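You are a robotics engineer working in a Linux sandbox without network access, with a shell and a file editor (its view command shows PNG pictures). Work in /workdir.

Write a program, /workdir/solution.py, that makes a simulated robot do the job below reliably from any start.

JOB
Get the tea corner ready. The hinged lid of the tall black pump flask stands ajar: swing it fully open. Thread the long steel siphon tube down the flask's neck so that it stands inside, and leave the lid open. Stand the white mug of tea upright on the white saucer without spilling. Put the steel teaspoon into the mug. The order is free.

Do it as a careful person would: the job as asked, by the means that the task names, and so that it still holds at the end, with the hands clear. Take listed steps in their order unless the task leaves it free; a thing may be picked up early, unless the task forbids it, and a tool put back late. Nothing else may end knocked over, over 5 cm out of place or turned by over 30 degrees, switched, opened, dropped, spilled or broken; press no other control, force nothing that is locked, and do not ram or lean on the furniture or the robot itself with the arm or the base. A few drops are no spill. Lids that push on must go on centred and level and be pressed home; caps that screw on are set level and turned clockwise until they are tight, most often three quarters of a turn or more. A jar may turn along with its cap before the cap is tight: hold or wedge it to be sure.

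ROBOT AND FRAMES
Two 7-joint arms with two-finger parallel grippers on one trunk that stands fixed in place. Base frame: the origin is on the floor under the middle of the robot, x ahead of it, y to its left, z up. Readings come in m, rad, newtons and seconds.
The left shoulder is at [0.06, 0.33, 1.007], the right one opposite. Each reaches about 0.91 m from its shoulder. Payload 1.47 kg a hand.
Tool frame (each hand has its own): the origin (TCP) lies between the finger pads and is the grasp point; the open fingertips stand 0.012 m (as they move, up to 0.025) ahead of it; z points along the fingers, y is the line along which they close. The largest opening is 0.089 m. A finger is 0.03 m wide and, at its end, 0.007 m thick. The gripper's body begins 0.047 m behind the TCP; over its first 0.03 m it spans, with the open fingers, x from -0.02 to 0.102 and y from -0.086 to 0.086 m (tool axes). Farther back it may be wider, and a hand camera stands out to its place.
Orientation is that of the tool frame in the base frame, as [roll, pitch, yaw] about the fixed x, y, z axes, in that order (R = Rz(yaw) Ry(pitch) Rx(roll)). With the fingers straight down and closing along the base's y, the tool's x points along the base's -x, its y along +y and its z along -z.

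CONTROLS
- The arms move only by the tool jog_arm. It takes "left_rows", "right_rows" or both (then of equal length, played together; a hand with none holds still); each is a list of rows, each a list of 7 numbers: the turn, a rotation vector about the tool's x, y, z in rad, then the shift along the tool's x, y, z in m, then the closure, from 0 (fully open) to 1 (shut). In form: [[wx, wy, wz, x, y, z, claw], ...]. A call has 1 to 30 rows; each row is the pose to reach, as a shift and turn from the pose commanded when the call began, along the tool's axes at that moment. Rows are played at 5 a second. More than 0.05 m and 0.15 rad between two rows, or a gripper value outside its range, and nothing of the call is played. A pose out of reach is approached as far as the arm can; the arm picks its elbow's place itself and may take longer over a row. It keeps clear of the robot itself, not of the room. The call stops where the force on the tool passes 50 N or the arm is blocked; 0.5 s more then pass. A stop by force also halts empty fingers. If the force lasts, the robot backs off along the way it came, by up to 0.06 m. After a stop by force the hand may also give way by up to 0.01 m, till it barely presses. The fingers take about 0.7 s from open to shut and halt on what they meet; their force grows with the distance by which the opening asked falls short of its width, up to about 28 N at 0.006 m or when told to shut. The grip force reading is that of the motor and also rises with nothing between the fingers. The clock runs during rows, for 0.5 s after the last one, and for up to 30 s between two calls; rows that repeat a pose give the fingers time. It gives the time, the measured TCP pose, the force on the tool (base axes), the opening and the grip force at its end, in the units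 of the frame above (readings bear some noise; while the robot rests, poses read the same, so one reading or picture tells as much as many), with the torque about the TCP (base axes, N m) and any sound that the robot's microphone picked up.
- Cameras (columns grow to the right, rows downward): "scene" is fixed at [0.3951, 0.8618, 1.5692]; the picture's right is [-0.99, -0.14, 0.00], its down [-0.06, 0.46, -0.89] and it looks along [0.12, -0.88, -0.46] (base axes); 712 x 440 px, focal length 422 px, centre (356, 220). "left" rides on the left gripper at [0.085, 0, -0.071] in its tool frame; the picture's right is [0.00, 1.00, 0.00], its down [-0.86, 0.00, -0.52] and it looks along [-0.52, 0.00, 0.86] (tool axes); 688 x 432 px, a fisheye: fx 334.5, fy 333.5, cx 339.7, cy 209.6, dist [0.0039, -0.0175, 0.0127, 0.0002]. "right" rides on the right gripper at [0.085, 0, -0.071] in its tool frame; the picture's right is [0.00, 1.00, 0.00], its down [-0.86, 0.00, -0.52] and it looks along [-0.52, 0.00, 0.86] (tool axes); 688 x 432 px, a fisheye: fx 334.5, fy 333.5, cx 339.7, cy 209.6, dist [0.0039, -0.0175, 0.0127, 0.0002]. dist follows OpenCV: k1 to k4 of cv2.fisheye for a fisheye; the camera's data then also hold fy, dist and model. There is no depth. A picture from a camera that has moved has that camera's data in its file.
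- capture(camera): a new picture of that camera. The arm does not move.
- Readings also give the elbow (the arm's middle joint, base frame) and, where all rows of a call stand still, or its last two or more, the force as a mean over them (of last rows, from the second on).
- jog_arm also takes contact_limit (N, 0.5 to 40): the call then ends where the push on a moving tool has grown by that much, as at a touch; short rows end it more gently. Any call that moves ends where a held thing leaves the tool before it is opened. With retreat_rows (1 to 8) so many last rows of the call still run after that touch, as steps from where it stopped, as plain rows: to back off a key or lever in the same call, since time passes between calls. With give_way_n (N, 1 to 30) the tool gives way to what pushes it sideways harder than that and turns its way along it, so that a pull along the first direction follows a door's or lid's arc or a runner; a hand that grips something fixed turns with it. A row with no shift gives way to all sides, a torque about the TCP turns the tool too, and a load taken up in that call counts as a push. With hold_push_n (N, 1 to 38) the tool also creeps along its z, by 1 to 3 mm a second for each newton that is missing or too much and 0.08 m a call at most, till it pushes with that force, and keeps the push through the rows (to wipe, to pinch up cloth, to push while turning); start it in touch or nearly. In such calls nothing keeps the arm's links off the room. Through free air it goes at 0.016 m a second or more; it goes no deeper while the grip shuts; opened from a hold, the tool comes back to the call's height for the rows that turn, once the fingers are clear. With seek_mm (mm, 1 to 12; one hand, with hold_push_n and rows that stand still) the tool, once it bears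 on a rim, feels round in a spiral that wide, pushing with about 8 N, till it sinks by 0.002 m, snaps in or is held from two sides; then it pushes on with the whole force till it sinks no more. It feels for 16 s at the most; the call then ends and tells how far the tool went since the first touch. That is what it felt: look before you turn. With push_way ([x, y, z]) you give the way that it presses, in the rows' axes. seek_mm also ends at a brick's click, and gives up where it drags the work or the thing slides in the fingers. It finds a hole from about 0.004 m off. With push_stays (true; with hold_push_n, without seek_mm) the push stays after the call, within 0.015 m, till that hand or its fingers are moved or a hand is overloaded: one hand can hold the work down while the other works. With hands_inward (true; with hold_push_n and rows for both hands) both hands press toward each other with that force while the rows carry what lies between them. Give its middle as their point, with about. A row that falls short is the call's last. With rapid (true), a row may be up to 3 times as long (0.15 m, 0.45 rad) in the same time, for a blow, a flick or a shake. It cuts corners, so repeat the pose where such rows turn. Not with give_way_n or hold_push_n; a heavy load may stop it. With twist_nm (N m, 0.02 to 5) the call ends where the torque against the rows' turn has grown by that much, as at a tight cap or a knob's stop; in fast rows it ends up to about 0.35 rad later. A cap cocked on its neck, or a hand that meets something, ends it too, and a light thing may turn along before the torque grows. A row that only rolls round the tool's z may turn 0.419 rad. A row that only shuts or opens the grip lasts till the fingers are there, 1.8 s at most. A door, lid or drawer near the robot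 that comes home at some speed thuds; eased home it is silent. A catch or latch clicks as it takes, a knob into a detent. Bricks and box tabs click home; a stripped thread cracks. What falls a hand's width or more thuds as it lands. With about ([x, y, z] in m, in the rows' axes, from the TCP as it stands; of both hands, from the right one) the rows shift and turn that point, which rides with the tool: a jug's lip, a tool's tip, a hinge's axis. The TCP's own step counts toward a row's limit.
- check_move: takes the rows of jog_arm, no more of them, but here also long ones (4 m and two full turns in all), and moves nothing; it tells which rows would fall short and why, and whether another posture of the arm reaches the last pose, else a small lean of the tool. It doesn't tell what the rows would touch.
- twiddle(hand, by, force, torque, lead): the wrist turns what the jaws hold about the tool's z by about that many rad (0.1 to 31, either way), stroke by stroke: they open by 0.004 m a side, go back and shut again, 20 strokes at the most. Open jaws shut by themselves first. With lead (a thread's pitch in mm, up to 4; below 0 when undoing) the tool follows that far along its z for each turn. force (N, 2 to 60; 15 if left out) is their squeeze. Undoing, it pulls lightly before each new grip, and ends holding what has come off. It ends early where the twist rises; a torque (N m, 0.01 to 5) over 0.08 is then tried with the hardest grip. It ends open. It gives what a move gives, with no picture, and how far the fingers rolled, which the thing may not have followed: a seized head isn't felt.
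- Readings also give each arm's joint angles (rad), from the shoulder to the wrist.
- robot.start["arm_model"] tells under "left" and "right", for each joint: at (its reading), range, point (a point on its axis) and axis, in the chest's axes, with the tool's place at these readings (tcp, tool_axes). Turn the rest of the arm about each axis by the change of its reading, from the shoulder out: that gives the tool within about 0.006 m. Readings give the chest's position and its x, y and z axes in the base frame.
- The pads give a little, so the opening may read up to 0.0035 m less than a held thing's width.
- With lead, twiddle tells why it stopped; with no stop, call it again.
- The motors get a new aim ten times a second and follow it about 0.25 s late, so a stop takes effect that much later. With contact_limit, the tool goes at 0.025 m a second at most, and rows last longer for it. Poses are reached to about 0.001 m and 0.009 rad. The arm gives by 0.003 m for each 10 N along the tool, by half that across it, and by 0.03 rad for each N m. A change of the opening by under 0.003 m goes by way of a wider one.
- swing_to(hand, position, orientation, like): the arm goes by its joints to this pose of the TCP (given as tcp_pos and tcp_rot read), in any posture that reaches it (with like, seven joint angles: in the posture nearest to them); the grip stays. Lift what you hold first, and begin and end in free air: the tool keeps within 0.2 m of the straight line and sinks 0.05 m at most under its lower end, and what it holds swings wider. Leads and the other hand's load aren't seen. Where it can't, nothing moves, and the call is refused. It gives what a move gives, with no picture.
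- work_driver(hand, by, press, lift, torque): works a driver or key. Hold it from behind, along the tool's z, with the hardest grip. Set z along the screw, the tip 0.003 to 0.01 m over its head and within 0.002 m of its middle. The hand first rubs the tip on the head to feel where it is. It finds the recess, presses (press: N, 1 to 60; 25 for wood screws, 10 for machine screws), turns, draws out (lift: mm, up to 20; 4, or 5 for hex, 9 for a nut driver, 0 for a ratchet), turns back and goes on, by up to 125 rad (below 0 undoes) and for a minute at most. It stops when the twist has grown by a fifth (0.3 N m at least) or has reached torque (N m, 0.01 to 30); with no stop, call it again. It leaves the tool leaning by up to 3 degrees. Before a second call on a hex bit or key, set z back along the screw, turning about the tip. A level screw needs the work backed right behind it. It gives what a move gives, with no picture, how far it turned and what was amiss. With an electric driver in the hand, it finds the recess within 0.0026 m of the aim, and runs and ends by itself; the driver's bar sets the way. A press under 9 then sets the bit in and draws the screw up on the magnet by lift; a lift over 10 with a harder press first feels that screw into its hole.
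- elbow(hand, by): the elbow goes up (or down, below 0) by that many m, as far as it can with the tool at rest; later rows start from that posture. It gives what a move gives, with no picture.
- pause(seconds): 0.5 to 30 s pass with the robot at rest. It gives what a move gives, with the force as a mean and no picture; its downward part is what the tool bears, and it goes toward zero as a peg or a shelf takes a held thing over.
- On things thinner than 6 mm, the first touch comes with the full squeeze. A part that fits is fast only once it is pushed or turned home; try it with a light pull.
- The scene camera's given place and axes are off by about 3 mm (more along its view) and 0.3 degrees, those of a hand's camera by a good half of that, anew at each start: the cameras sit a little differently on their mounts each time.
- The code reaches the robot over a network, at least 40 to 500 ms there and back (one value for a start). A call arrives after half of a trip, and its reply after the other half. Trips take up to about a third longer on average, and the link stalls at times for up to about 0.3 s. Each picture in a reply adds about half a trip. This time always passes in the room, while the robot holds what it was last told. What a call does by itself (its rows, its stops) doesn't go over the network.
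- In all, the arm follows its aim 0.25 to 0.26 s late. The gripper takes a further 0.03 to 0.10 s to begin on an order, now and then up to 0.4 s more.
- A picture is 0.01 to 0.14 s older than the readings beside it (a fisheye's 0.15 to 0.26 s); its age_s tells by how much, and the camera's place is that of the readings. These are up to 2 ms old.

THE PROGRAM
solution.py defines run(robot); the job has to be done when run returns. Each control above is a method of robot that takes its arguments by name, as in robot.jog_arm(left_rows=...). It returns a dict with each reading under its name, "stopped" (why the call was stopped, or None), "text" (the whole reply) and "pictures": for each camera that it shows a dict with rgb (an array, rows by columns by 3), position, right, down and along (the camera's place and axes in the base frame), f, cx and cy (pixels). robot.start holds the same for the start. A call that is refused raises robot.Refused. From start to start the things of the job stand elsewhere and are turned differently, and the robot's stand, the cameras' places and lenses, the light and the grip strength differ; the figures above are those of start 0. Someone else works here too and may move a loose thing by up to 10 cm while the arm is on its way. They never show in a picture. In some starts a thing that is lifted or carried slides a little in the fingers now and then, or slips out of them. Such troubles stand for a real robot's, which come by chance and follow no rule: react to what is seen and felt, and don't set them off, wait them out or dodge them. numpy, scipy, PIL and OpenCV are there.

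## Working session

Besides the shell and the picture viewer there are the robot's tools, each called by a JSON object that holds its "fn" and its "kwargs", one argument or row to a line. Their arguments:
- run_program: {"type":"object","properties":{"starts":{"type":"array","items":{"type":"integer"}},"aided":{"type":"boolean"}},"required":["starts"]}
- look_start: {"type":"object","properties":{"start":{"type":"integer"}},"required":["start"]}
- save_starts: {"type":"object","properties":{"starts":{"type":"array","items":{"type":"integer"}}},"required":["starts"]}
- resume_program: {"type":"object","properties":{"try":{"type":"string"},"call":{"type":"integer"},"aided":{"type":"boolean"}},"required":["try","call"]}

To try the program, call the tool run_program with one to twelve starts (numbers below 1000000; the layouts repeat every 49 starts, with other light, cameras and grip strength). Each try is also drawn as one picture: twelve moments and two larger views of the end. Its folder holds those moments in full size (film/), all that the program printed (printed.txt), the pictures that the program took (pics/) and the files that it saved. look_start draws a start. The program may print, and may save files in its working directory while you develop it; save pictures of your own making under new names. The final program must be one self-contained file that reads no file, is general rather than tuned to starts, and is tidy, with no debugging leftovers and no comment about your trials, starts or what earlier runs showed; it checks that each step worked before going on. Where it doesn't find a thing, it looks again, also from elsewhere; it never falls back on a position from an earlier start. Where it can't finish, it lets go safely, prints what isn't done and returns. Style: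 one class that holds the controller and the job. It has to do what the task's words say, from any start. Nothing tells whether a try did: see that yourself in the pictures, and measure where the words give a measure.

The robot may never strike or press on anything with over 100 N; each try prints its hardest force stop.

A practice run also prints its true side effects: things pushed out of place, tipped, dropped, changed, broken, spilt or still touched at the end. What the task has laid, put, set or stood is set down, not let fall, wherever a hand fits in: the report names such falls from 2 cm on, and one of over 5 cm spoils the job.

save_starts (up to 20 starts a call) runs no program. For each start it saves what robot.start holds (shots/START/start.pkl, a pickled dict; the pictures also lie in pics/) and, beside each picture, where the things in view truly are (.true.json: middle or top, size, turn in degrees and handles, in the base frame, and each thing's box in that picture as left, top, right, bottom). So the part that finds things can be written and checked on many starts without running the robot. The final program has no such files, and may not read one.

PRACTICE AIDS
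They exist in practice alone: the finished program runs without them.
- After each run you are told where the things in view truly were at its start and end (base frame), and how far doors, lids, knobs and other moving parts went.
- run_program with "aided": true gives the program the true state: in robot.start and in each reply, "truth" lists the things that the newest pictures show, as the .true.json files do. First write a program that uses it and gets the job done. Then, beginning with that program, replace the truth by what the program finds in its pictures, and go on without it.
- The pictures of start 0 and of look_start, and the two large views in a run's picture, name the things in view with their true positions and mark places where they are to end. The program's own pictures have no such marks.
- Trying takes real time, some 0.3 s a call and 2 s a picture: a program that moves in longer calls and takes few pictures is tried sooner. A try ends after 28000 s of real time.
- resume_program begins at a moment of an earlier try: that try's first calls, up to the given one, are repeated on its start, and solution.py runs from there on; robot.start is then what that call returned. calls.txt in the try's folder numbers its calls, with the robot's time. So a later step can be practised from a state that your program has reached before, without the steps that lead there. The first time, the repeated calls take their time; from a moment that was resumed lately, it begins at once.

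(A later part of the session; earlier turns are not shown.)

```bash
cd /workdir && cat dev/parts/2c_flask.py dev/parts/2d_track.py
```

```text
    # ---------------------------------------------------------------- finding the flask

    def flask_shapes(self):
        """The convex parts of the flask, from the farthest to the nearest: (whether it is black, its corners)."""
        turned = [np.concatenate([self.ring(*ring, 20) for ring in rings]) for rings in FLASK_RINGS]
        mirrored = [np.r_[half, np.multiply(half, (1, -1, 1))] for half in FLASK_HALVES]
        return mirrored[:3] + turned[:3] + mirrored[3:] + [part + 0.0686 * X for part in turned[3:]]

    def darkness(self, view, smear):
        """A measure whose sum is highest over a dark patch that a lighter ground surrounds."""
        gx, gy = self.slopes(view.shade, smear)
        size = np.sqrt(gx * gx + gy * gy + (0.06 / smear) ** 2)
        outflow = cv2.Sobel(gx / size, -1, 1, 0, scale=0.125) + cv2.Sobel(gy / size, -1, 0, 1, scale=0.125)
        usual = np.median(view.shade[view.free > 0])
        dark = np.clip((usual - 0.5 - view.shade) / 0.3, -1, 1)
        distance = np.linalg.norm(self.corner + (0.3, 0.3, 1.1) - view.position)
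        return view, (outflow + dark * np.float32(20 * max(distance, 0.3) / view.f)) * view.free

    def flask_match(self, seen, rows, parts=range(10)):
        """How well the views bear out the flask's outline for rows of x, y, heading and lid angle."""
        frames, shapes = self.pose(rows[:, :3] * (1, 1, 0), self.spin(Z, rows[:, 2])), self.flask_shapes()
        lids = frames @ self.pose(HINGE, self.spin(-Y, rows[:, 3]))
        corners, total = [self.carry(lids if k > 6 else frames, shapes[k]) for k in parts], np.zeros(len(rows))
        for view, evidence in seen:
            outlines = [np.clip(self.project(view, points), -900, 1500) for points in corners]
            low = np.clip(np.min([part.min(1) for part in outlines], 0), 0, evidence.shape[::-1]).astype(int)
            high = np.clip(np.max([part.max(1) for part in outlines], 0) + 2, 0, evidence.shape[::-1]).astype(int)
            outlines = [np.int32(np.round(8 * (part - low[:, None]))) for part in outlines]
            for n in np.flatnonzero((high > low).all(1)):
                patch = evidence[low[n, 1]:high[n, 1], low[n, 0]:high[n, 0]]
                mask = np.zeros(patch.shape, np.uint8)
                for k, outline in zip(parts, outlines):
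                    cv2.fillConvexPoly(mask, cv2.convexHull(outline[n]), int(k != 4), cv2.LINE_8, 3)
                total[n] += cv2.mean(patch, mask)[0] * cv2.countNonZero(mask)
        return total

    def search_flask(self, views, finest):
        """The flask's x, y, heading and lid angle that fit the views, last of all the finest, and a score: over 1 if it is there."""
        rough, sharp = [self.darkness(view, 2.5) for view in views], [self.darkness(view, 1.0) for view in finest]
        places = self.grid(np.arange(0.05, 0.5, 0.015), np.arange(0.05, 0.72, 0.015)).reshape(-1, 3) + self.corner
        rows = np.c_[places, np.zeros(len(places))]
        rows = rows[np.argsort(-self.flask_match(rough, rows, (3, 4, 5)))[:8]]
        rows = self.climb(lambda rows: self.flask_match(rough, rows, (3, 4, 5)), rows, (.012, .012, 0, 0), 6, 6)[0]
        rows = rows[np.sort(np.unique(np.round(rows / 0.03), axis=0, return_index=True)[1])[:3]]
        place, heading, lid = self.mesh(np.arange(len(rows)), np.arange(24) * np.pi / 12, (0.6, 1.1, LID_OPEN))
        rows = np.c_[rows[place, :2], heading, lid]
        rows = rows[np.argsort(-self.flask_match(rough, rows))[:10]]
        rows = self.climb(lambda rows: self.flask_match(rough, rows), rows, (.007, .007, .12, .15), 7, 8)[0]
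        rows = np.r_[rows[:3], np.c_[rows[:2, :3], [LID_OPEN] * 2]]
        rows, values = self.climb(lambda rows: self.flask_match(sharp, rows), rows, (.004, .004, .05, .05), 10, 12)
        return rows[0], values[0] / sum(view.f / np.linalg.norm(view.position - (*rows[0, :2], 1.1)) for view in finest)

    # ---------------------------------------------------------------- keeping track of the things

    def hinge(self, angle):
        return self.frames["flask"] @ self.pose(HINGE, self.spin(-Y, angle))

    def note_flask(self, row):
        frame = self.frames["flask"] = self.pose(row[:3] * (1, 1, 0), self.spin(Z, row[2]))
        self.lid = row[3]
        self.solids["flask"] = self.build(FLASK, frame) + [self.post(0, 0, 0.068, 1.14, 1.176, frame, bore=0.059)]
        self.solids["lid"] = self.build(LID, self.hinge(self.lid))

    def note(self, name, row):
        self.places[name], self.frames[name] = row, self.standing(name, row[None])[0]
        self.solids[name] = self.build(SHAPES[name], self.frames[name])

    def watch(self):
        self.scenes.append(self.capture("scene"))
        return self.scenes[-1]

    def look_over(self, spot):
        points = self.corner + (*spot, COUNTER + 0.02) + self.grid(np.linspace(-.13, .13, 3), np.linspace(-.17, .17, 3))
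        return self.from_above(self.look(points.reshape(-1, 3), ["unseen", *SHAPES], (0.3, 0.38), (1.0, np.pi / 2)))

    def look_at(self, name, row, plans=()):
        points = self.carry(self.standing(name, row[None])[0], self.look_of(name)["seen"][:, :3])
        own, nearest = ["unseen", name] + ["saucer"] * (name == "mug"), 0.24 if name == "siphon" else 0.2
        return self.from_above(self.look(points, own, (nearest, nearest + 0.07), (1.1, np.pi / 2),
                                         [plan.position for plan in plans]))

    def find_flask(self, sides):
        """Looks at the flask from one side or two, until it is seen as it was expected."""
        views = []
        for _ in range(4):
            flask, lid = self.frames["flask"], self.lid
            points = np.r_[self.carry(flask, [(0, 0, 1.05), (.13, 0, 1.15), (0, 0, 1.17), (-.1, 0, 1.1)]),
                           self.carry(self.hinge(lid), [(.19, 0, 0), (.07, 0, .04)])]
            avoid = [*self.carry(flask, [(.3, 0, 1.3), (-.3, 0, 1.3)]), *(view.position for view in views)]
            scene = self.watch()
            views = views[-1:] + [self.look(points, ["flask", "lid", "siphon", "unseen"], (0.3, 0.42), (0, 0.8), avoid)]
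            row, score = self.search_flask([scene, *views], views)
            if score > 1:
                self.note_flask(row)
                distance, angle = self.apart(flask, self.frames["flask"])
                if len(views) >= sides and distance < 0.012 and angle < 0.12 and abs(self.lid - lid) < LID_SLACK:
                    return
        raise Trouble("the flask cannot be made out")

    def find(self, name, sides=1):
        """Looks for a thing from one side or two where it was last seen, then all over the counter, and notes its place."""
        self.watch()
        best, place = LIKELY, None
        for spot in [None] * (name in self.places) + SPOTS:
            with suppress(NoWay):
                row, likeness = self.search(name, [self.look_over(spot)]) if spot else (self.places[name], SURE)
                plans = []
                while likeness > LIKELY and len(plans) < 2:
                    aimed = row
                    plans.append(self.look_at(name, aimed, plans))
                    row, likeness = self.search(name, plans)
                    if len(plans) >= sides and likeness > SURE and np.linalg.norm(row[:2] - aimed[:2]) < 0.04:
                        return self.note(name, row)
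                if likeness > best:
                    best, place = likeness, row
        if place is None:
            self.solids.pop(name, None)
            self.places.pop(name, None)
            raise Lost(f"the {name} is nowhere to be seen")
        return self.note(name, place)

    def confirm(self, name):
        """Makes sure that the scene camera shows no change where a thing stands."""
        earlier, view = self.scenes[::-1], self.watch()
        area = self.outline(view, self.solids[name]) > 0
        for before in earlier:
            both = area & (view.free * before.free > 0)
            if both.sum() > 0.3 * area.sum():
                if np.corrcoef(view.slope[both].ravel(), before.slope[both].ravel())[0, 1] < 0.4:
                    raise Trouble(f"the {name} has been moved")
                return

    def check(self, name, hand):
        """Looks at a thing that the hand has come close to, and betters its place."""
        if name == "flask":
            return self.confirm(name)
        known, plan = self.places[name], self.from_above(self.capture(hand))
        row, likeness = self.search(name, [plan], known)
        near = np.linalg.norm(row[:2] - known[:2]) < 0.012
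        if likeness > SURE:
            unturned = near and (name == "mug" or np.cos(row[2] - known[2]) > 0.99)
            return self.note(name, np.r_[row[:2], known[2]] if unturned else row)
        if not (near and likeness > CHANCE) and self.in_sight(name, plan) > 0.5:
            raise Trouble(f"the {name} is no longer where it was")

    def follow_shift(self, name, planned, way):
        """The way moved along with a thing that is close to where the way was planned for."""
        distance, angle = self.apart(planned, self.frames[name])
        if distance > 0.015 or angle > 0.2:
            raise Trouble(f"the {name} has been moved")
        return self.frames[name] @ np.linalg.inv(planned) @ way
```

```bash
cd /workdir && sed -n 165,218p dev/parts/1_core.py; cat dev/parts/3a_take.py; sed -n 1,250p dev/parts/3b_job.py
```

```text
        for k in range(1, 7):
            links[k] = links[k - 1] @ links[k]
        return np.swapaxes(links, 0, 1)

    def tool_at(self, hand, q):
        return self.links(self.chain[hand].twists, q)[:, 6] @ self.chain[hand].tool

    def solve(self, hand, q, goals, rounds):
        """Joint angles for the goals by least joint motion, as the arm itself finds them, and which are met."""
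        chain, q, unmet = self.chain[hand], q.copy(), np.arange(len(q))
        for k in range(rounds + 1):
            links = self.links(chain.twists, q[unmet])
            tool = links[:, 6] @ chain.tool
            turn = goals[unmet, :3, :3] @ np.swapaxes(tool[:, :3, :3], 1, 2)
            axis = (turn - np.swapaxes(turn, 1, 2))[:, [2, 0, 1], [1, 2, 0]]
            sine = np.linalg.norm(axis, axis=1) + 1e-12
            angle = np.arctan2(sine, np.trace(turn, axis1=1, axis2=2) - 1)
            error = np.c_[goals[unmet, :3, 3] - tool[:, :3, 3], axis * (angle / sine)[:, None]]
            off = np.linalg.norm(error, axis=1) > 5e-4
            unmet = unmet[off]
            if k == rounds or not len(unmet):
                return q, np.bincount(unmet, minlength=len(q)) == 0
            axes, points = np.moveaxis(links[off, :, :3] @ chain.lines, -1, 0)
            Jt = np.concatenate([np.cross(axes, tool[off, None, :3, 3] - points), axes], 2)
            step = (Jt @ np.linalg.solve(np.swapaxes(Jt, 1, 2) @ Jt + 2e-4 * np.eye(6), error[off, :, None]))[..., 0]
            step *= np.minimum(1, 0.5 / (np.abs(step).max(1, keepdims=True) + 1e-9))
            q[unmet] = np.clip(q[unmet] + step, *chain.range.T)

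    def follow(self, hand, q, ways):
        """The postures that arms starting at q pass through along their ways, and which ways can be followed."""
        postures, good = [], np.ones(len(q), bool)
        for k in range(ways.shape[1]):
            after, met = self.solve(hand, q, ways[:, k], 5)
            good &= met & (np.abs(after - q).max(1) < 0.6)
            q = after
            postures.append(q)
        return np.stack(postures, 1), good

    def slack(self, hand, q):
        """How far the joints are from their ends, the elbow from being stretched, shoulder and wrist from locking."""
        limits, unlocked = self.chain[hand].range, np.hypot(np.sin(q[..., [1, 5]]), np.cos(q[..., [2, 4]]))
        margins = q - limits[:, 0], limits[:, 1] - q, q[..., [3]] - 0.50, 2 * unlocked - (0.5, 0.25)
        return np.concatenate(margins, -1).min(-1)

    def spare_reach(self, poses, hands=HANDS):
        """Roughly how much farther than to these tool poses the nearest of these hands could reach."""
        wrists = poses[..., :3, 3] - 0.246 * poses[..., :3, 2]
        return 0.71 - np.min([np.linalg.norm(wrists - self.chain[hand].shoulder, axis=-1) for hand in hands], 0)

    @staticmethod
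    def fingertip(opening):
        """How far the fingertips stand ahead of the TCP at this opening."""
        return np.sqrt(0.055 ** 2 - (opening / 2 - 0.009) ** 2) - 0.0295


    # ---------------------------------------------------------------- taking and letting go

    def backing(self, poses, *distances):
        """Ways that lie these distances behind the tool poses."""
        return np.stack([poses @ self.pose(-distance * Z) for distance in distances], -3)

    def take(self, hand, name, way, widths):
        """Feels along the way with an eye on the thing and shuts the fingers; backs out unless they hold such a width."""
        opening, planned, passed = WIDEST * (1 - self.claw[hand]), self.frames[name], []
        try:
            for pose in way[1:]:
                passed.insert(0, self.aim[hand])
                self.check(name, hand)
                if self.ease(hand, [self.follow_shift(name, planned, pose)], 4, step=0.004) > 0.007:
                    raise Trouble(f"something is in the way to the {name}")
            self.set_fingers(hand, 0.0)
            if not widths[0] < self.opening(hand) < widths[1]:
                raise Trouble(f"the fingers missed the {name}")
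            self.trail = [self.aim[hand]]
        except Trouble:
            self.set_fingers(hand, opening)
            self.jog(hand, passed, step=0.015)
            raise

    def hold(self, hand, name, frame):
        """Notes that a thing with this pose now rides in the hand, midway between the fingers."""
        inside = np.linalg.inv(self.aim[hand]) @ frame
        inside[1, 3] = 0
        self.held, self.grip, self.width = name, np.linalg.inv(inside), self.opening(hand)
        self.load[hand] = np.c_[self.carry(inside, BALLS[name][:, :3]), BALLS[name][:, 3]]
        self.solids.pop(name, None)
        self.lifted.add(name)

    def release(self, hand):
        """Notes that the held thing now rests under the hand; gives its name."""
        name, frame = self.held, self.aim[hand] @ np.linalg.inv(self.grip)
        ahead = frame[:, 2 if name == "siphon" else 0]
        self.note(name, np.array([frame[0, 3], frame[1, 3], np.arctan2(ahead[1], ahead[0])]))
        self.held, self.load[hand] = None, np.zeros((0, 4))
        return name

    def let_go(self, hand, opening, way):
        """Opens the fingers and backs off as in the way's last step, a little higher if the hand catches."""
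        self.set_fingers(hand, opening)
        self.scenes = []
        if self.held:
            self.release(hand)
        away = self.aim[hand] @ np.linalg.inv(way[-2]) @ way[-1]
        if self.ease(hand, [away], 3) > 0.01:
            self.ease(hand, self.shifted([self.aim[hand], away], 0.012 * Z), 3)

    def put_back(self, hand):
        """Carries the held thing back the way it came and sets it down."""
        floor = self.trail[0][2, 3]
        self.jog(hand, [self.aim[hand]] + [pose for pose in self.trail[::-1] if pose[2, 3] > floor + 0.015])
        self.ease(hand, [self.shifted(self.aim[hand], (floor - 0.003 - self.aim[hand][2, 3]) * Z)], 3, step=0.003)
        self.let_go(hand, self.opening(hand) + 0.016, self.backing(self.aim[hand], 0.0, 0.06))

    def left_at(self, name, target):
        """Whether a thing has been lifted and is not known to lie anywhere else than at the target."""
        there = self.frames[target][:2, 3]
        return name in self.lifted and np.linalg.norm(self.places.get(name, there)[:2] - there) < 0.09

    # ---------------------------------------------------------------- shifting a thing that is hard to get at

    def low_paths(self, name, others, worth):
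        """The best low paths that bring a lying thing into the open, by the worth of their ends, and their merits."""
        frame, balls, rand, count, part = self.frames[name], BALLS[name], self.rng.uniform, 600, np.linspace(0, 1, 7)
        middle, turns = self.carry(frame, balls[:, :3]).mean(0), rand(-1, 1, count) * rand(0, np.pi, count)
        shifts = np.c_[self.corner[:2] + rand((0.05, 0.1), (0.3, 0.6), (count, 2)) - middle[:2], np.zeros(count)]
        paths = self.pose(middle + shifts[:, None] * part[:, None], self.spin(Z, turns[:, None] * part))
        paths = paths @ self.pose(-middle) @ frame
        gaps = self.hand_gap(paths, balls, others)
        free = gaps[:, 1:].min(1) > np.minimum(gaps[:, 0], 0.005)
        free &= self.hand_gap(paths[:, -1], balls, self.scenery(["counter", name])) > 0.02
        free &= self.carry(paths[:, -1], balls[:, :3])[..., 0].min(1) > self.corner[0] + 0.07
        merit = (np.array([worth(path[-1]) for path in paths[free]])
                 - 3 * np.linalg.norm(shifts[free], axis=1) - 0.2 * np.abs(turns[free]))
        best = np.argsort(-merit)[:16]
        return paths[free][best], merit[best]

    def pinches(self, name):
        """Tool poses with the fingertips down on both sides of a lying thing's shaft, and their merits."""
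        along, aside, slant, lean, roll = self.mesh(np.linspace(0, 1, 6), (-0.006, 0, 0.006), np.linspace(-0.9, 0.9, 7),
                                                    (-0.3, 0, 0.3), (0, np.pi))
        first, last = self.carry(self.frames[name], SHAFTS[name])
        points, axes = first + along[:, None] * (last - first), self.spin(X, lean) @ self.facing(0.0, np.pi / 2 - slant, roll)
        corner = np.maximum(COUNTER + 0.0015 + 0.02 * np.abs(lean) - points[:, 2], -0.011)
        tips = np.c_[0.012 * np.sin(slant), aside, corner + 0.015 * np.abs(np.sin(slant))]
        level = self.pose(points, self.spin(Z, np.arctan2(last[1] - first[1], last[0] - first[0])))
        merit = -150 * corner * np.cos(slant) - 0.5 * along - 60 * np.abs(aside) - np.abs(slant) - np.abs(lean)
        deep = corner < -0.001
        return (level @ self.pose(tips - self.fingertip(0.01) * axes[..., 2], axes))[deep], merit[deep]

    def shift(self, name, worth):
        """Takes a lying thing by its shaft and lays it where a hand can get a proper grip."""
        balls, others = self.bare_balls(PINCH_OPENING), self.scenery(["counter", name, "spoon"])
        (tools, grip_merit), (paths, merit) = self.pinches(name), self.low_paths(name, others, worth)
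        free = self.hand_gap(self.backing(tools, 0.08, 0.03, 0.0), balls, others).min(1) > 0.002
        tools = (paths[:, None] @ np.linalg.inv(self.frames[name]) @ tools[free, None]).reshape(-1, *paths.shape[1:])
        lifts = np.outer(np.minimum(0.005 + 0.008 * np.arange(paths.shape[1]), 0.02), Z)
        ways = np.concatenate([self.backing(tools[:, 0], 0.08, 0.03, 0.0), self.shifted(tools, lifts),
                               self.backing(tools[:, -1], 0.0, 0.07)], 1)
        room = self.hand_gap(ways, balls, others).min(1)
        merit = (merit[:, None] + grip_merit[free]).ravel() + np.minimum(room, 0.02) / 0.01
        good = np.array([k for k in np.argsort(-merit) if room[k] > 0.002][:300], int)
        hand, k = self.approach(ways[good], dict.fromkeys(HANDS, merit[good]), PINCH_OPENING, f"to shift the {name}")
        way = ways[good[k]]
        self.take(hand, name, way[:3], (0.001, 0.014))
        self.hold(hand, name, self.frames[name])
        self.move(hand, way[3:-2], step=0.012, turn=0.06)
        self.ease(hand, way[-2:-1], 3, step=0.004)
        self.let_go(hand, PINCH_OPENING, way)

    # ---------------------------------------------------------------- the lid

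    def lid_pushes(self, angles, count=5000):
        """Ways in which the shut fingers slip under the lid's beak and carry it over, and their merits."""
        rand = self.rng.uniform
        hinges, fingers, lid = self.hinge(angles), self.finger_balls(0.0), self.build(LID)
        pad = fingers[:, 3] < 0.01
        axes = self.facing(rand(-np.pi, np.pi, count), rand(-0.5, 0.7, count), rand(-np.pi, np.pi, count))
        axes = self.spin(-self.frames["flask"][:3, 1], rand(0, 1, (count, 1)) * (angles - angles.mean())) @ axes[:, None]
        axes = np.swapaxes(hinges[:, :3, :3], 1, 2) @ axes
        axes = axes[axes[..., 2, 2].min(1) > -0.45]
        slant = np.maximum(-axes[..., 2, 2], 0)
        own = self.pose((0.172, 0, -0.04) - (0.014 + 0.02 * slant[..., None]) * axes[..., 2], axes)
        for _ in range(5):
            own[..., 2, 3] += np.minimum(self.hand_gap(own, fingers[pad], lid[-2:]), 0.04)
        clear = self.hand_gap(own, np.concatenate([HAND_BALLS, fingers[~pad]]), lid).min(1) > 0.005
        own, slant = own[clear], slant[clear].max(1)
        before, after = self.backing(self.shifted(own[:, 0], -0.02 * Z), 0.045, 0.0), self.shifted(own[:, -1:], -0.035 * Z)
        turning = np.linalg.norm(own[:, 0, :3, :3] - own[:, -1, :3, :3], axis=(1, 2))
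        return np.concatenate([hinges[0] @ before, hinges @ own, hinges[-1] @ after], 1), 0.2 * turning - 3 * slant ** 2

    def lid_pinches(self, angles):
        """Ways in which the fingers take the lid's beak by its sides, from behind, and turn with it."""
        out, pitch, roll = self.mesh((0.150, 0.160, 0.170), np.radians(np.arange(40, 95, 3)), (0, np.pi))
        axes = self.facing(0.0, pitch, roll)
        own = self.pose(out[:, None] * X + 0.012 * Z - 0.011 * axes[..., 2], axes)
        own = own[self.hand_gap(own, HAND_BALLS, self.build(LID)) > 0.005]
        hinges = self.hinge(angles)
        ways = [hinges[0] @ self.backing(own, 0.06, 0.03), hinges @ own[:, None], hinges[-1] @ self.backing(own, 0.055)]
        return np.concatenate(ways, 1), np.zeros(len(own))

    def reach_lid(self):
        """Brings a hand to the lid, to swing it all the way or else half of it; gives the hand, its way and its opening."""
        for goal in (LID_OPEN + 0.025, (self.lid + LID_OPEN) / 2):
            for strokes, opening in ((self.lid_pushes, 0.0), (self.lid_pinches, 0.075)):
                ways, merit = strokes(np.linspace(self.lid, goal, 7))
                room = self.hand_gap(ways, self.bare_balls(opening), self.scenery(["lid"])).min(1)
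                good = np.flatnonzero((room > 0.01) & (self.spare_reach(ways).min(1) > 0))[:400]
                self.solids["lid"] = self.build(LID, self.hinge(self.lid)) + self.build(LID, self.hinge(goal))
                merit = (merit + np.minimum(room, 0.035) / 0.035)[good]
                with suppress(NoWay):
                    hand, k = self.approach(ways[good], dict.fromkeys(HANDS, merit), opening, "to the lid")
                    return hand, ways[good[k]], opening, goal
        raise NoWay("no safe way found to the lid")

    def swing_lid(self):
        hand, way, opening, goal = self.reach_lid()
        if opening:
            self.take(hand, "flask", way[:3], (0.02, 0.062))
        else:
            self.confirm("flask")
            if self.ease(hand, way[1:2], 3) > 0.007:
                self.move(hand, way[:1])
                raise Trouble("something is in the way to the lid")
        if self.ease(hand, way[2:-1], 20 if opening else 8) < 0.015:
            self.lid = min(goal, LID_OPEN)
            self.solids["lid"] = self.build(LID, self.hinge(goal))
        self.let_go(hand, opening, way)

    def lid_is_open(self):
        self.find_flask(1)
        return self.lid > LID_OPEN - LID_SLACK

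    # ---------------------------------------------------------------- the siphon

    def siphon_grips(self):
        """Tool poses in the siphon's frame, across its flange at several slants and depths, and their merits."""
        slant, roll, short = self.mesh(np.radians([12, 20, 28, 36, 44]), (0, np.pi), (0.004, 0.011))
        axes = self.facing(0.0, slant, roll)
        return self.pose(0.001 * Z - short[:, None] * axes[..., 2], axes), 100 * (0.011 - short)

    def siphon_picks(self, frame):
        """Clear ways down to the grips on the lying siphon: the ways, their grips and their merits."""
        grips, merit = self.siphon_grips()
        grip, twist = self.mesh(np.arange(len(grips)), (-0.15, 0.0, 0.15))
        ways = self.backing(frame @ self.pose(axes=self.spin(Z, twist)) @ grips[grip], 0.08, 0.03, 0.0)
        balls = self.bare_balls(SIPHON_OPENING)
        room = self.hand_gap(ways, balls, self.scenery(["counter", "siphon", "spoon"])).min(1)
        free = (room > 0.008) & (self.hand_gap(ways[:, -1], balls, self.solids["counter"]) > 0.001)
        on_spoon = self.hand_gap(ways[:, -1], balls, self.solids.get("spoon", [])) < 0.002
        return ways[free], grip[free], (merit[grip] + np.minimum(room, 0.03) / 0.03 - 2 * np.abs(twist) - on_spoon)[free]

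    def threaded(self, rise, lean, heading, lift=0.0):
        """Poses of the siphon this far short of its seat, its tube through the neck's middle; a lean of 1 just fits."""
        size = np.linalg.norm(lean, axis=-1) + 1e-9
        most = np.interp(rise, [0.016, 0.045, 0.08, 0.11], [0.25, 0.30, 0.40, 0.55]) + 5 * lift
        axes = self.spin(self.bearing(np.arctan2(lean[..., 0], -lean[..., 1])), most * np.minimum(size, 1))
        place = self.carry(self.frames["flask"], (NECK - 0.008) * Z)
        place = place + axes[..., 2] * np.expand_dims(SIPHON_SEAT + 0.008 + rise, -1)
        return self.pose(place + np.expand_dims(lift, -1) * Z, axes @ self.spin(Z, heading))

    def threading_room(self, frames, tools, hands):
        """The least spare room that hand and tube have at the flask, beyond what each part of the scene needs."""
        balls = self.bare_balls(SIPHON_WIDTH + 0.004)
        return np.minimum.reduce([
            self.hand_gap(tools, balls, self.scenery(["flask", "lid", "siphon"])) - 0.010,
            self.hand_gap(tools, balls, self.solids["flask"] + self.solids["lid"]) - 0.003,
            self.hand_gap(frames, SIPHON_BALLS[3:], self.solids["lid"] + self.solids["flask"][1:]) + 0.002,
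            0.3 * self.spare_reach(tools, hands)])

    def threadings(self, grips, rise, hands):
        """Tool ways that thread the siphon to this far short of its seat and back away: ways, grips and merits.

        A way is bred from a row of numbers: its grip, its heading, its last lean, its first lean and its turn.
        """
        rises = np.array([0.1865, 0.1865, 0.145] + [r for r in reversed(RISES) if r >= rise] + [rise])
        lift, part = np.r_[0.058, 0.02, np.zeros(len(rises) - 2)], np.interp(rises, [rise + 0.03, 0.18], [0, 1])

        def end_room(rows):
            frames = self.threaded(rise, rows[:, 2:4], rows[:, 1])
            tools = frames @ grips[rows[:, 0].astype(int)]
            return np.minimum(self.threading_room(frames, tools, hands), self.threading_room(frames, away(tools), hands))

        def lay_out(rows):
            lean = rows[:, None, 2:4] + part[:, None] * (rows[:, None, 4:6] - rows[:, None, 2:4])
            frames = self.threaded(rises, lean, rows[:, 1:2] + part * np.clip(rows[:, 6:], -0.6, 0.6), lift)
            ways = frames @ grips[rows[:, :1].astype(int)]
            ways[:, -1] = away(ways[:, -1])
            room = self.threading_room(frames, ways, hands)
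            merit = (np.minimum(room[:, :-4].min(1), 0.015) / 0.015 + np.minimum(room[:, -4:].min(1), 0.006) / 0.012
                     - np.arccos(np.minimum(frames[:, [1, -1], 2, 2], 1)) @ (0.7, 1.0))
            return ways, merit + 500 * np.minimum(room.min(1), 0), room.min(1) > 0

        def away(tools):
            return self.shifted(tools @ self.pose(-0.045 * Z), 0.008 * Z)

        rand = self.rng.uniform
        rows = np.c_[self.rng.integers(len(grips), size=3000), rand(-np.pi, np.pi, 3000), rand(-0.8, 0.8, (3000, 5))]
        rows = rows[np.argsort(-np.minimum(end_room(rows), 0), kind="stable")[:150 + 5 * len(grips)]]
        rows, room = self.climb(lambda rows: np.minimum(end_room(rows), 0.001), rows, (0, .15, .5, .5, 0, 0, 0), 6, 4)
        rows = rows[room > -0.0005]
        if len(rows):
            rows = self.climb(lambda rows: lay_out(rows)[1], rows, (0, .04, .15, .15, .7, .7, .3), 7, 2 + 100 // len(rows))[0]
        ways, merit, free = lay_out(rows)
        return ways[free], rows[free, 0].astype(int), merit[free]

    def pick_siphon(self, may_shift):
        """Takes the siphon by its head, in a grip with which it can be lowered far; gives the hand."""
        self.find("siphon")
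        grips, balls = self.siphon_grips()[0], self.bare_balls(SIPHON_OPENING)
        ways, grip, merit = self.siphon_picks(self.frames["siphon"])
        reach = {hand: self.prospects(hand, ways, balls) for hand in HANDS}
        worth = {hand: np.full(len(grips), -np.inf) for hand in HANDS}
        for rise, cost in RISES.items():
            threadings, used, value = self.threadings(grips, rise, HANDS)
            for hand in HANDS:
                value_here = value + self.prospects(hand, threadings, self.bare_balls(SIPHON_WIDTH)) - cost
                np.maximum.at(worth[hand], used, value_here)
            best = max(np.max(worth[hand][grip] + merit + reach[hand], initial=-np.inf) for hand in HANDS)
            if best > 5.7 - cost:
                break
        if may_shift and best < max(values.max() for values in worth.values()) + 0.5:
            with suppress(NoWay):
                self.shift("siphon", lambda frame: np.sum(self.siphon_picks(frame)[2]) / 40 - frame[1, 2])
            return self.pick_siphon(False)
        hand, k = self.approach(ways, {hand: worth[hand][grip] + merit for hand in HANDS}, SIPHON_OPENING, "to the siphon")
        self.take(hand, "siphon", ways[k], (0.038, 0.052))
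        self.hold(hand, "siphon", self.frames["siphon"])
        self.move(hand, [self.shifted(self.aim[hand], 0.02 * Z), self.shifted(ways[k, 0], 0.01 * Z)], step=0.012)
        return hand

    def reach_neck(self, hand):
        """Brings the siphon's tip over the neck; gives the tool's way down."""
        for rise in RISES:
            ways, _, merit = self.threadings(self.grip[None], rise, [hand])
            merit -= [0.5 * self.apart(self.aim[hand], way[0])[1] for way in ways]
            with suppress(NoWay):
                return ways[self.bring(hand, ways, merit, "to the neck", self.bare_balls(SIPHON_WIDTH))]
        raise NoWay("no safe way found into the flask's neck")

    def siphon_has_slid(self, hand):
        """Looks from the side, with the other hand, at how the siphon sits in the fingers, and notes a change."""
        tool, inside, tube = self.aim[hand], np.linalg.inv(self.grip), np.linspace(-0.04 * Z, -0.205 * Z, 24)
        points, across = self.carry(tool @ inside, tube), np.cross(Y, inside[:3, 2])
        edgewise = points.mean(0) + np.outer((-1, 1), tool[:3, :3] @ across)
        view = self.look(points, [], (0.27, 0.65), (-0.2, 0.5), [*edgewise] * 2)
        self.rest(self.other(hand))
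        slide, turn = self.mesh(np.linspace(-0.014, 0.014, 29), np.linspace(-0.5, 0.5, 201))
        frames = tool @ self.pose(slide[:, None] * across, self.spin(Y, turn)) @ inside
        likeness = self.rod_match(view, self.carry(frames, tube), 0.004) - 5 * np.abs(slide) - 0.3 * np.abs(turn)
        best = np.argmax(likeness)
        self.gauged = slide[best], turn[best], likeness[best], self.carry(frames[best], -0.092 * Z)
        if likeness[best] < 0.4 or np.linalg.norm(self.carry(frames[best], tube[-1]) - points[-1]) < 0.007:
            return False
        self.hold(hand, "siphon", frames[best])
        return True

    def thread_siphon(self):
        hand = self.pick_siphon(True)
        self.watch()
        for _ in range(3):
            way = self.reach_neck(hand)
            self.confirm("flask")
```

```bash
cd /workdir && sed -n 250,500p dev/parts/3b_job.py; cat dev/build.py; cat dev/logged.py; cat dev/stub.py
```

```text
            self.confirm("flask")
            if self.ease(hand, way[1:-1], 3) < 0.06:
                return self.let_go(hand, SIPHON_WIDTH + 0.008, way)
            self.move(hand, [pose for pose in way[-2::-1] if pose[2, 3] > self.aim[hand][2, 3]] + [way[0]], step=0.015)
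            if not self.siphon_has_slid(hand):
                break
        raise Trouble("the tube did not go down the neck")

    def neck_is_covered(self):
        """Whether the siphon's dark head hides the far side of the neck's steel ring, from one of two sides."""
        neck, ring, places = self.carry(self.frames["flask"], NECK * Z), self.ring(1, 0, 60), []
        middles = neck + self.grid(*[np.linspace(-0.006, 0.006, 13)] * 2).reshape(-1, 1, 3)
        for _ in range(2):
            view = self.look(neck + self.ring(0.022, 0.012, 12), ["siphon"], (0.18, 0.3), (0.7, 1.0), places)
            far = ring[ring @ (neck - view.position) > 0.05]
            steel, well = (self.sample(view.shade, self.project(view, middles + radius * far)) for radius in (.0225, .028))
            if np.median(steel - well, 1).max() < 0.45:
                return True
            places.append(view.position)
        return False

    def siphon_is_in(self):
        self.find_flask(2)
        if not self.left_at("siphon", "flask") or not self.neck_is_covered():
            return False
        self.solids["siphon"] = [self.post(0, 0, 0.035, NECK, NECK + 0.05, self.frames["flask"])]
        return True

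    # ---------------------------------------------------------------- the mug

    def mug_carries(self, mug, grips, height):
        """Tool ways that carry the upright mug straight to above the saucer, for several turns of it."""
        turns = np.array([0, 0.4, -0.4, 0.8, -0.8, 1.3, -1.3, 2.0, -2.0])
        heading = np.arctan2(mug[1, 0], mug[0, 0])
        start, end = np.r_[mug[:2, 3], COUNTER + height], np.r_[self.places["saucer"][:2], COUNTER + height]
        places, part = np.linspace(start, end, 6), np.linspace(0, 1, 6)
        frames = self.pose(places, self.spin(Z, heading + turns[:, None] * part))
        frames = np.concatenate([frames, self.shifted(frames[:, -1:], (SAUCER_FLOOR - height) * Z)], 1)
        free = self.hand_gap(frames, MUG_BALLS, self.scenery(["counter", "mug", "saucer"])).min(1) > 0.003
        ways = frames[free, None] @ grips[:, None]
        ways = np.concatenate([ways, self.backing(ways[:, :, -1], 0.07)], 2)
        return ways, np.broadcast_to(-0.3 * np.abs(turns[free, None]), ways.shape[:2])

    def pick_mug(self):
        """Takes the mug from above, across its body; gives the hand."""
        heading, pitch, roll = self.mesh(np.arange(24) * np.pi / 12, np.radians([88, 76, 66, 56]), (0, np.pi))
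        axes = self.facing(heading, pitch, roll)
        grips = self.pose((MUG_HEIGHT - 0.037 + 0.032 * np.cos(pitch) ** 2)[:, None] * Z, axes)
        reaches, balls = self.backing(self.frames["mug"] @ grips, 0.09, 0.045, 0.0), self.bare_balls(WIDEST)
        free = (self.hand_gap(reaches, balls, self.solids["mug"]).min(1) > 0.002) & (np.abs(np.sin(heading)) < 0.8)
        carries, merit = self.mug_carries(self.frames["mug"], grips[free], MUG_CARRY)
        merit = (merit - 4 * np.cos(pitch[free]) ** 2 - 0.7 * np.abs(np.sin(heading[free]))).ravel()
        ways = np.concatenate([np.broadcast_to(reaches[free], carries.shape[:2] + (3, 4, 4)), carries], 2)
        ways = ways.reshape(-1, *ways.shape[2:])
        room = self.hand_gap(ways, balls, self.scenery(["mug"])).min(1)
        merit = merit + np.minimum(room, 0.03) / 0.03
        good = np.array([k for k in np.argsort(-merit) if room[k] > 0.008][:300], int)
        hand, k = self.approach(ways[good], dict.fromkeys(HANDS, merit[good]), WIDEST, "to the mug")
        self.take(hand, "mug", ways[good[k], :3], (0.066, 0.083))
        self.hold(hand, "mug", self.frames["mug"])
        return hand

    def mug_way(self, hand, height):
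        """The best way to carry the held mug low and level to the saucer, set it down and back away."""
        for extra in (0.0, 0.02, 0.06):
            ways, merit = self.mug_carries(self.aim[hand] @ np.linalg.inv(self.grip), self.grip[None], height + extra)
            ways, merit, balls = ways[:, 0], merit[:, 0], self.bare_balls(WIDEST)
            along, good = self.follow(hand, np.tile(self.joints(hand), (len(ways), 1)), ways)
            worth, safe = self.rate(hand, along, balls)
            good &= safe & (self.hand_gap(ways, balls, self.scenery()).min(1) > 0.005)
            if good.any():
                return ways[np.argmax(np.where(good, worth + merit, -np.inf))]
        raise NoWay("no safe way found to the saucer")

    def carry_mug(self, hand, poses):
        """Carries the mug a short stretch at a time; tells whether it still hangs in the hand at the end."""
        way = self.trace([self.aim[hand], *poses], 0.011, 0.07)
        for stretch in np.array_split(way, (len(way) + 2) // 3):
            self.move(hand, stretch)
            if self.now[hand + "_ft_force"][2] > -MUG_PULL:
                return False
        return True

    def place_mug(self):
        hand, height = self.pick_mug(), MUG_CARRY
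        for _ in range(4):
            way, saucer = self.mug_way(hand, height), self.frames["saucer"][:3, 3]
            if self.carry_mug(hand, way[:-2]):
                self.check("saucer", hand)
                shift = self.frames["saucer"][:3, 3] - saucer
                if np.linalg.norm(shift) < 0.015:
                    if self.ease(hand, self.shifted(way[-3:-1], [shift, shift - 0.012 * Z]), 3, step=0.003) < 0.001:
                        break
                    return self.let_go(hand, WIDEST, way)
            elif np.linalg.norm((self.aim[hand][:3, 3] - saucer)[:2]) > SAUCER_RADIUS + MUG_RADIUS + 0.005:
                self.let_go(hand, WIDEST, way)
                raise Trouble("the mug slid down onto the counter")
            else:
                height, self.trail = height + 0.025, list(self.shifted(self.trail, 0.025 * Z))
        raise Trouble("the mug did not come down on the saucer")

    def mug_is_placed(self):
        self.find("saucer")
        self.find("mug", 2)
        return np.linalg.norm(self.places["mug"][:2] - self.places["saucer"][:2]) < 0.014

    # ---------------------------------------------------------------- the spoon

    def spoon_grips(self):
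        """Tool poses in the spoon's frame, across its handle with the fingertips on the counter, and their merits."""
        along, slant, roll = self.mesh((-0.045, -0.036, -0.027), (-0.4, -0.2, 0, 0.2, 0.4, 0.6), (0, np.pi))
        axes = self.facing(0.0, np.pi / 2 - slant, roll)
        tips = np.c_[along + 0.008 * np.sign(slant), 0 * slant, 0.015 * np.abs(np.sin(slant))]
        return self.pose(tips - self.fingertip(0.01) * axes[..., 2], axes), 55 * (along + 0.027) - 3 * np.abs(slant)

    def spoon_picks(self, frame):
        """Clear ways down to the grips on the lying spoon, also askew: the ways, their grips and their merits."""
        grips, merit = self.spoon_grips()
        grip, skew = self.mesh(np.arange(len(grips)), (0.0, 0.25, -0.25, 0.5, -0.5))
        pivots = self.pose(self.carry(grips[grip], [self.fingertip(0.01) * Z])[:, 0])
        frames = frame @ pivots @ self.pose(axes=self.spin(Z, skew)) @ np.linalg.inv(pivots)
        ways = self.shifted(self.backing(frames @ grips[grip], 0.055, 0.0, 0.0), np.outer((0.02, 0.02, -0.003), Z))
        others = self.scenery(["counter", "spoon"])
        room = self.hand_gap(ways, self.bare_balls(SPOON_OPENING), others).min(1)
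        free = (room > 0.003) & ((self.hand_gap(frames, SPOON_BALLS, others) > 0) | (skew == 0))
        return ways[free], grip[free], (merit[grip] + np.minimum(room, 0.015) / 0.015 - 2 * np.abs(skew))[free]

    def spoon_dips(self, grips):
        """Tool ways that raise the spoon over bare counter, stand it in the mug and back away: ways, grips and merits."""
        rand, count, mug = self.rng.uniform, 1800, self.frames["mug"][:3, 3]
        grip, heading, twist = self.rng.integers(len(grips), size=count), rand(-np.pi, np.pi, count), rand(-1, 1, count)
        short, aside = self.rng.choice((0.0, 0.006, 0.012), count), 0.15 * self.bearing(rand(-1.7, 0.0, count))
        out, up, lean = np.array([(0.004, 0.045, 0.3), *[(0.004, MUG_HEIGHT + 0.03, 0.3)] * 2, (0.002, MUG_HEIGHT, 0.3),
                                  (0.006, 0.045, 0.36), (0.012, 0.009, 0.42)]).T
        tips = mug + self.bearing(heading)[:, None] * out[:, None] + Z * (up + short[:, None])[..., None]
        tips[:, :2] += aside[:, None]
        axes = self.spin(Z, heading)[:, None] @ self.spin(Y, np.pi / 2 - lean) @ self.spin(X, twist)[:, None]
        frames = self.pose(tips, axes) @ self.pose((-SPOON_LENGTH / 2, 0, -0.008))
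        ways = frames @ grips[grip, None]
        ways = np.concatenate([ways, self.shifted(self.backing(ways[:, -1], 0.05), 0.015 * Z)], 1)
        free = self.hand_gap(ways, self.bare_balls(0.025), self.scenery(["spoon"])).min(1) > 0.002
        free &= self.hand_gap(frames[:, 0], SPOON_BALLS, self.scenery(["spoon"])) > 0.015
        free = np.flatnonzero(free & (self.spare_reach(ways).min(1) > 0))[:360]
        detour = np.linalg.norm(tips[:, 0, :2] - self.places["spoon"][:2], axis=1)
        return ways[free], grip[free], (-0.4 * np.abs(twist) - 60 * short - 5 * detour)[free]

    def pick_spoon(self, may_shift):
        """Takes the spoon by its handle, in a grip with which it can be stood in the mug; gives the hand."""
        self.find("spoon")
        grips, balls = self.spoon_grips()[0], self.bare_balls(SPOON_OPENING)
        (ways, grip, merit), (dips, used, value) = self.spoon_picks(self.frames["spoon"]), self.spoon_dips(grips)
        worth = {hand: np.full(len(grips), -np.inf) for hand in HANDS}
        for hand in HANDS:
            np.maximum.at(worth[hand], used, value + self.prospects(hand, dips, balls))
        try:
            hand, k = self.approach(ways, {hand: worth[hand][grip] + merit for hand in HANDS}, SPOON_OPENING, "to the spoon")
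        except NoWay:
            if not may_shift:
                raise
            self.shift("spoon", lambda frame: len(self.spoon_picks(frame)[0]) / 100)
            return self.pick_spoon(False)
        self.take(hand, "spoon", ways[k], (0.001, 0.02))
        self.hold(hand, "spoon", self.aim[hand] @ np.linalg.inv(grips[grip[k]]))
        self.move(hand, [self.shifted(self.aim[hand], 0.015 * Z)], step=0.008)
        return hand

    def place_spoon(self):
        self.find("mug")
        hand = self.pick_spoon(True)
        self.watch()
        ways, _, merit = self.spoon_dips(self.grip[None])
        way = ways[self.bring(hand, ways, merit, "to the mug")]
        self.confirm("mug")
        self.move(hand, way[1:3], step=0.02)
        if self.ease(hand, way[3:-1], 2.5) > 0.03:
            raise Trouble("the spoon did not go into the mug")
        self.let_go(hand, 0.025, way)

    def tea_hidden(self, view):
        """The part of the dark pool of tea that something lighter hides."""
        mouth = self.outline(view, [self.post(0, 0, 0.03, MUG_HEIGHT, MUG_HEIGHT, self.frames["mug"])])
        blue = view.rgb[..., 2]
        tea = np.uint8(blue < 0.45 * np.percentile(blue[cv2.dilate(mouth, np.ones((15, 15))) > 0], 80)) * mouth
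        if tea.sum() < 200:
            raise Trouble("the tea cannot be made out")
        pool = cv2.fillConvexPoly(np.zeros_like(tea), cv2.convexHull(cv2.findNonZero(tea)), 1)
        return 1 - cv2.mean(tea, cv2.erode(pool, np.ones((5, 5))))[0]

    def spoon_is_in(self):
        if not self.left_at("spoon", "mug"):
            return False
        self.solids["spoon"] = [self.post(0, 0, 0.06, MUG_HEIGHT, 0.145, self.frames["mug"])]
        self.find("mug")
        rim = self.carry(self.frames["mug"], self.ring(MUG_RADIUS, MUG_HEIGHT, 8))
        return 0.02 < self.tea_hidden(self.look(rim, ["mug", "spoon"], (0.2, 0.27), (1.3, np.pi / 2))) < 0.26

    # ---------------------------------------------------------------- the job

    def survey(self):
        """Looks over the counter, so that the hands know what to keep clear of."""
        plans = [self.look_over(spot) for spot in SPOTS[:2]]
        for name in HIDERS:
            row, likeness = self.search(name, plans)
            if likeness > LIKELY:
                self.note(name, row)
        if "mug" not in self.places:
            self.find("mug")
        del self.solids["unseen"]

    def attempt(self, is_done, act):
        """Acts until a step is seen to be done, a few times at most; tells whether it is."""
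        troubles = []
        for tries_left in range(6, -1, -1):
            try:
                if is_done():
                    return True
                if tries_left:
                    act()
            except (Trouble, self.robot.Refused) as trouble:
                print(f"Trouble: {trouble}.")
                for hand in HANDS:
                    if len(self.load[hand]):
                        with suppress(Trouble):
                            self.put_back(hand)
                troubles.append(type(trouble))
                if troubles.count(Lost) == 2 or troubles.count(NoWay) == 3:
                    break
        return False

    def work(self):
        views = [self.read_picture(picture) for picture in self.now["pictures"].values()]
        self.find_room(views)
        self.note_flask(self.search_flask(views, views)[0])
        self.attempt(lambda: "unseen" not in self.solids, self.survey)
        lid = "the flask's lid is not fully open", self.lid_is_open, self.swing_lid
        siphon = "the siphon is not seen in the flask", self.siphon_is_in, self.thread_siphon
        mug = "the mug is not seen on the saucer", self.mug_is_placed, self.place_mug
        spoon = "the spoon is not seen in the mug", self.spoon_is_in, self.place_spoon
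        done = {lack: self.attempt(is_done, act) for lack, is_done, act in (lid, siphon, mug, spoon, mug, lid)}
        for hand in HANDS:
            self.attempt(lambda: self.resting[hand], lambda: self.rest(hand))
        undone = [lack for lack in done if not done[lack]]
        print("Not done: " + "; ".join(undone) + "." if undone else "The tea corner is ready.")


def run(robot):
    TeaCorner(robot).work()
import glob,sys
def source(): return ''.join(open(f).read() for f in sorted(glob.glob('/workdir/dev/parts/*.py')))
if __name__=='__main__':
    s=source(); open('/workdir/dev/sol.py','w').write(s)
    if len(sys.argv)>1: open('/workdir/solution.py','w').write(s)
"the real program with a log (log.txt) and tagged pictures (data.pkl); the truth, if given, is only logged"
from aid import *
import traceback,inspect,builtins
def chain(k=2): return '<'.join([f.function for f in inspect.stack(0)[k:] if f.filename.endswith('sol.py')][:3])
class Logged(TeaCorner):
    def setup(s): s.th={}; s.data=[]; s.f=open('log.txt','w'); s.merge(s.robot.start.get('truth')); s.t0=time.process_time()
    def say(s,*a): print('%5.0f'%s.now['time_s'],s.robot.n,*a,file=s.f,flush=True)
    def merge(s,ts):
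        s.th=dict(s.th)
        for t in ts or []: s.th[t['name']]=t
    def capture(s,cam):
        r=s.robot.capture(camera=cam); s.merge(r.get('truth')); p=dict(r['pictures'][cam]); v=s.read_picture(p)
        p['png']=cv2.imencode('.png',p.pop('rgb'))[1]
        s.data.append(dict(tag=chain(),cam=cam,pic=p,th=s.th,seen=[t['name'] for t in r.get('truth') or []],now={k:v for k,v in s.now.items() if k not in('pictures','text','truth')},load=dict(s.load),
            solids=dict(s.solids),places=dict(s.places),frames=dict(s.frames),corner=s.corner,lid=s.lid,lifted=set(s.lifted),nscenes=len(s.scenes)))
        return v
    def err(s,name,row):
        if NAME[name] not in s.th: return np.round(row,3)
        e=row-true_row(name,s.th); return '[%.1f %.1f %.0f]'%(1000*e[0],1000*e[1],np.degrees(wrap(e[2])))
    def search(s,name,plans,known=None):
        row,like=TeaCorner.search(s,name,plans,known); rows,v=s.rivals; far=np.linalg.norm(rows[:,:2]-row[:2],axis=1)>0.03
        s.say(' #%d'%(len(s.data)-1),chain(),name,len(plans),s.err(name,row),'like %.2f'%like,'gap %.2f'%(v[0]-v[far].max(initial=-9)),'' if known is None else 'vis %.2f'%s.in_sight(name,plans[0]))
        return row,like
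    def search_flask(s,views,finest):
        row,sc=TeaCorner.search_flask(s,views,finest); e=row
        if 'far flask lid' in s.th: e=row-np.r_[lidframe(s.th),np.radians(s.th['far flask lid']['now'])]
        s.say(' #%d'%(len(s.data)-1),chain(),'flask',len(finest),'[%.1f %.1f %.0f %.0f]'%(1000*e[0],1000*e[1],np.degrees(wrap(e[2])),np.degrees(e[3])),'lid %.0f score %.2f'%(np.degrees(row[3]),sc)); return row,sc
    def ease(s,hand,poses,limit,step=0.005):
        r=TeaCorner.ease(s,hand,poses,limit,step)
        if s.now['stopped'] or r>0.003: s.say('  ease',chain(),hand,'short %.3f'%r,s.now[hand+'_ft_force'])
        return r
    def hold(s,hand,name,frame): s.say("  hold",chain(),hand,name,s.opening(hand),np.round(s.aim[hand][:3,3]-s.corner,2)); TeaCorner.hold(s,hand,name,frame)
    def reach_neck(s,hand):
        w=TeaCorner.reach_neck(s,hand); s.say('  rise',list(RISES)[10-len(w)],'grip',np.round(s.grip[[2,0],[2,3]],3)); return w
    def siphon_has_slid(s,hand):
        s.gauged=0,0,-9,np.zeros(3); r=TeaCorner.siphon_has_slid(s,hand); g=s.gauged
        s.say(' #%d'%(len(s.data)-1),'slid',r,'%.1fmm %.1fdeg like %.2f'%(g[0]*1000,np.degrees(g[1]),g[2]),np.round(1000*(g[3]-s.th['flask siphon']['centre'])) if s.th else ''); return r
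    def reach_lid(s):
        r=TeaCorner.reach_lid(s); s.say('  lid',r[0],r[2],'%.0f'%np.degrees(r[3])); return r
    def neck_is_covered(s):
        r=TeaCorner.neck_is_covered(s); s.say(' #%d'%(len(s.data)-1),'covered',r); return r
    def tea_hidden(s,*a):
        r=TeaCorner.tea_hidden(s,*a); s.say(' #%d'%(len(s.data)-1),'tea %.3f'%r); return r
    def attempt(s,is_done,act):
        r=TeaCorner.attempt(s,is_done,act); s.say('==',act.__name__,r); return r
def run(robot):
    import sol
    n=which(robot); r=Spy(robot,False); r.pics=type('N',(),{'append':lambda s,x:0})(); c=Logged(r); c.setup(); t0=time.time()
    sol.print=lambda *a: (c.say('!!',*a),builtins.print(*a))
    try: c.work()
    except Exception as e: c.say(traceback.format_exc()); print(traceback.format_exc()[-600:])
    c.say('real %.0fs cpu %.0fs'%(time.time()-t0,time.process_time()-c.t0))
    pickle.dump(dict(n=n,data=c.data,log=r.log,start={k:v for k,v in robot.start.items() if k!='pictures'}),open('data.pkl','wb'))
import sys
sys.path.insert(0, "/workdir/dev")
from logged import run
```

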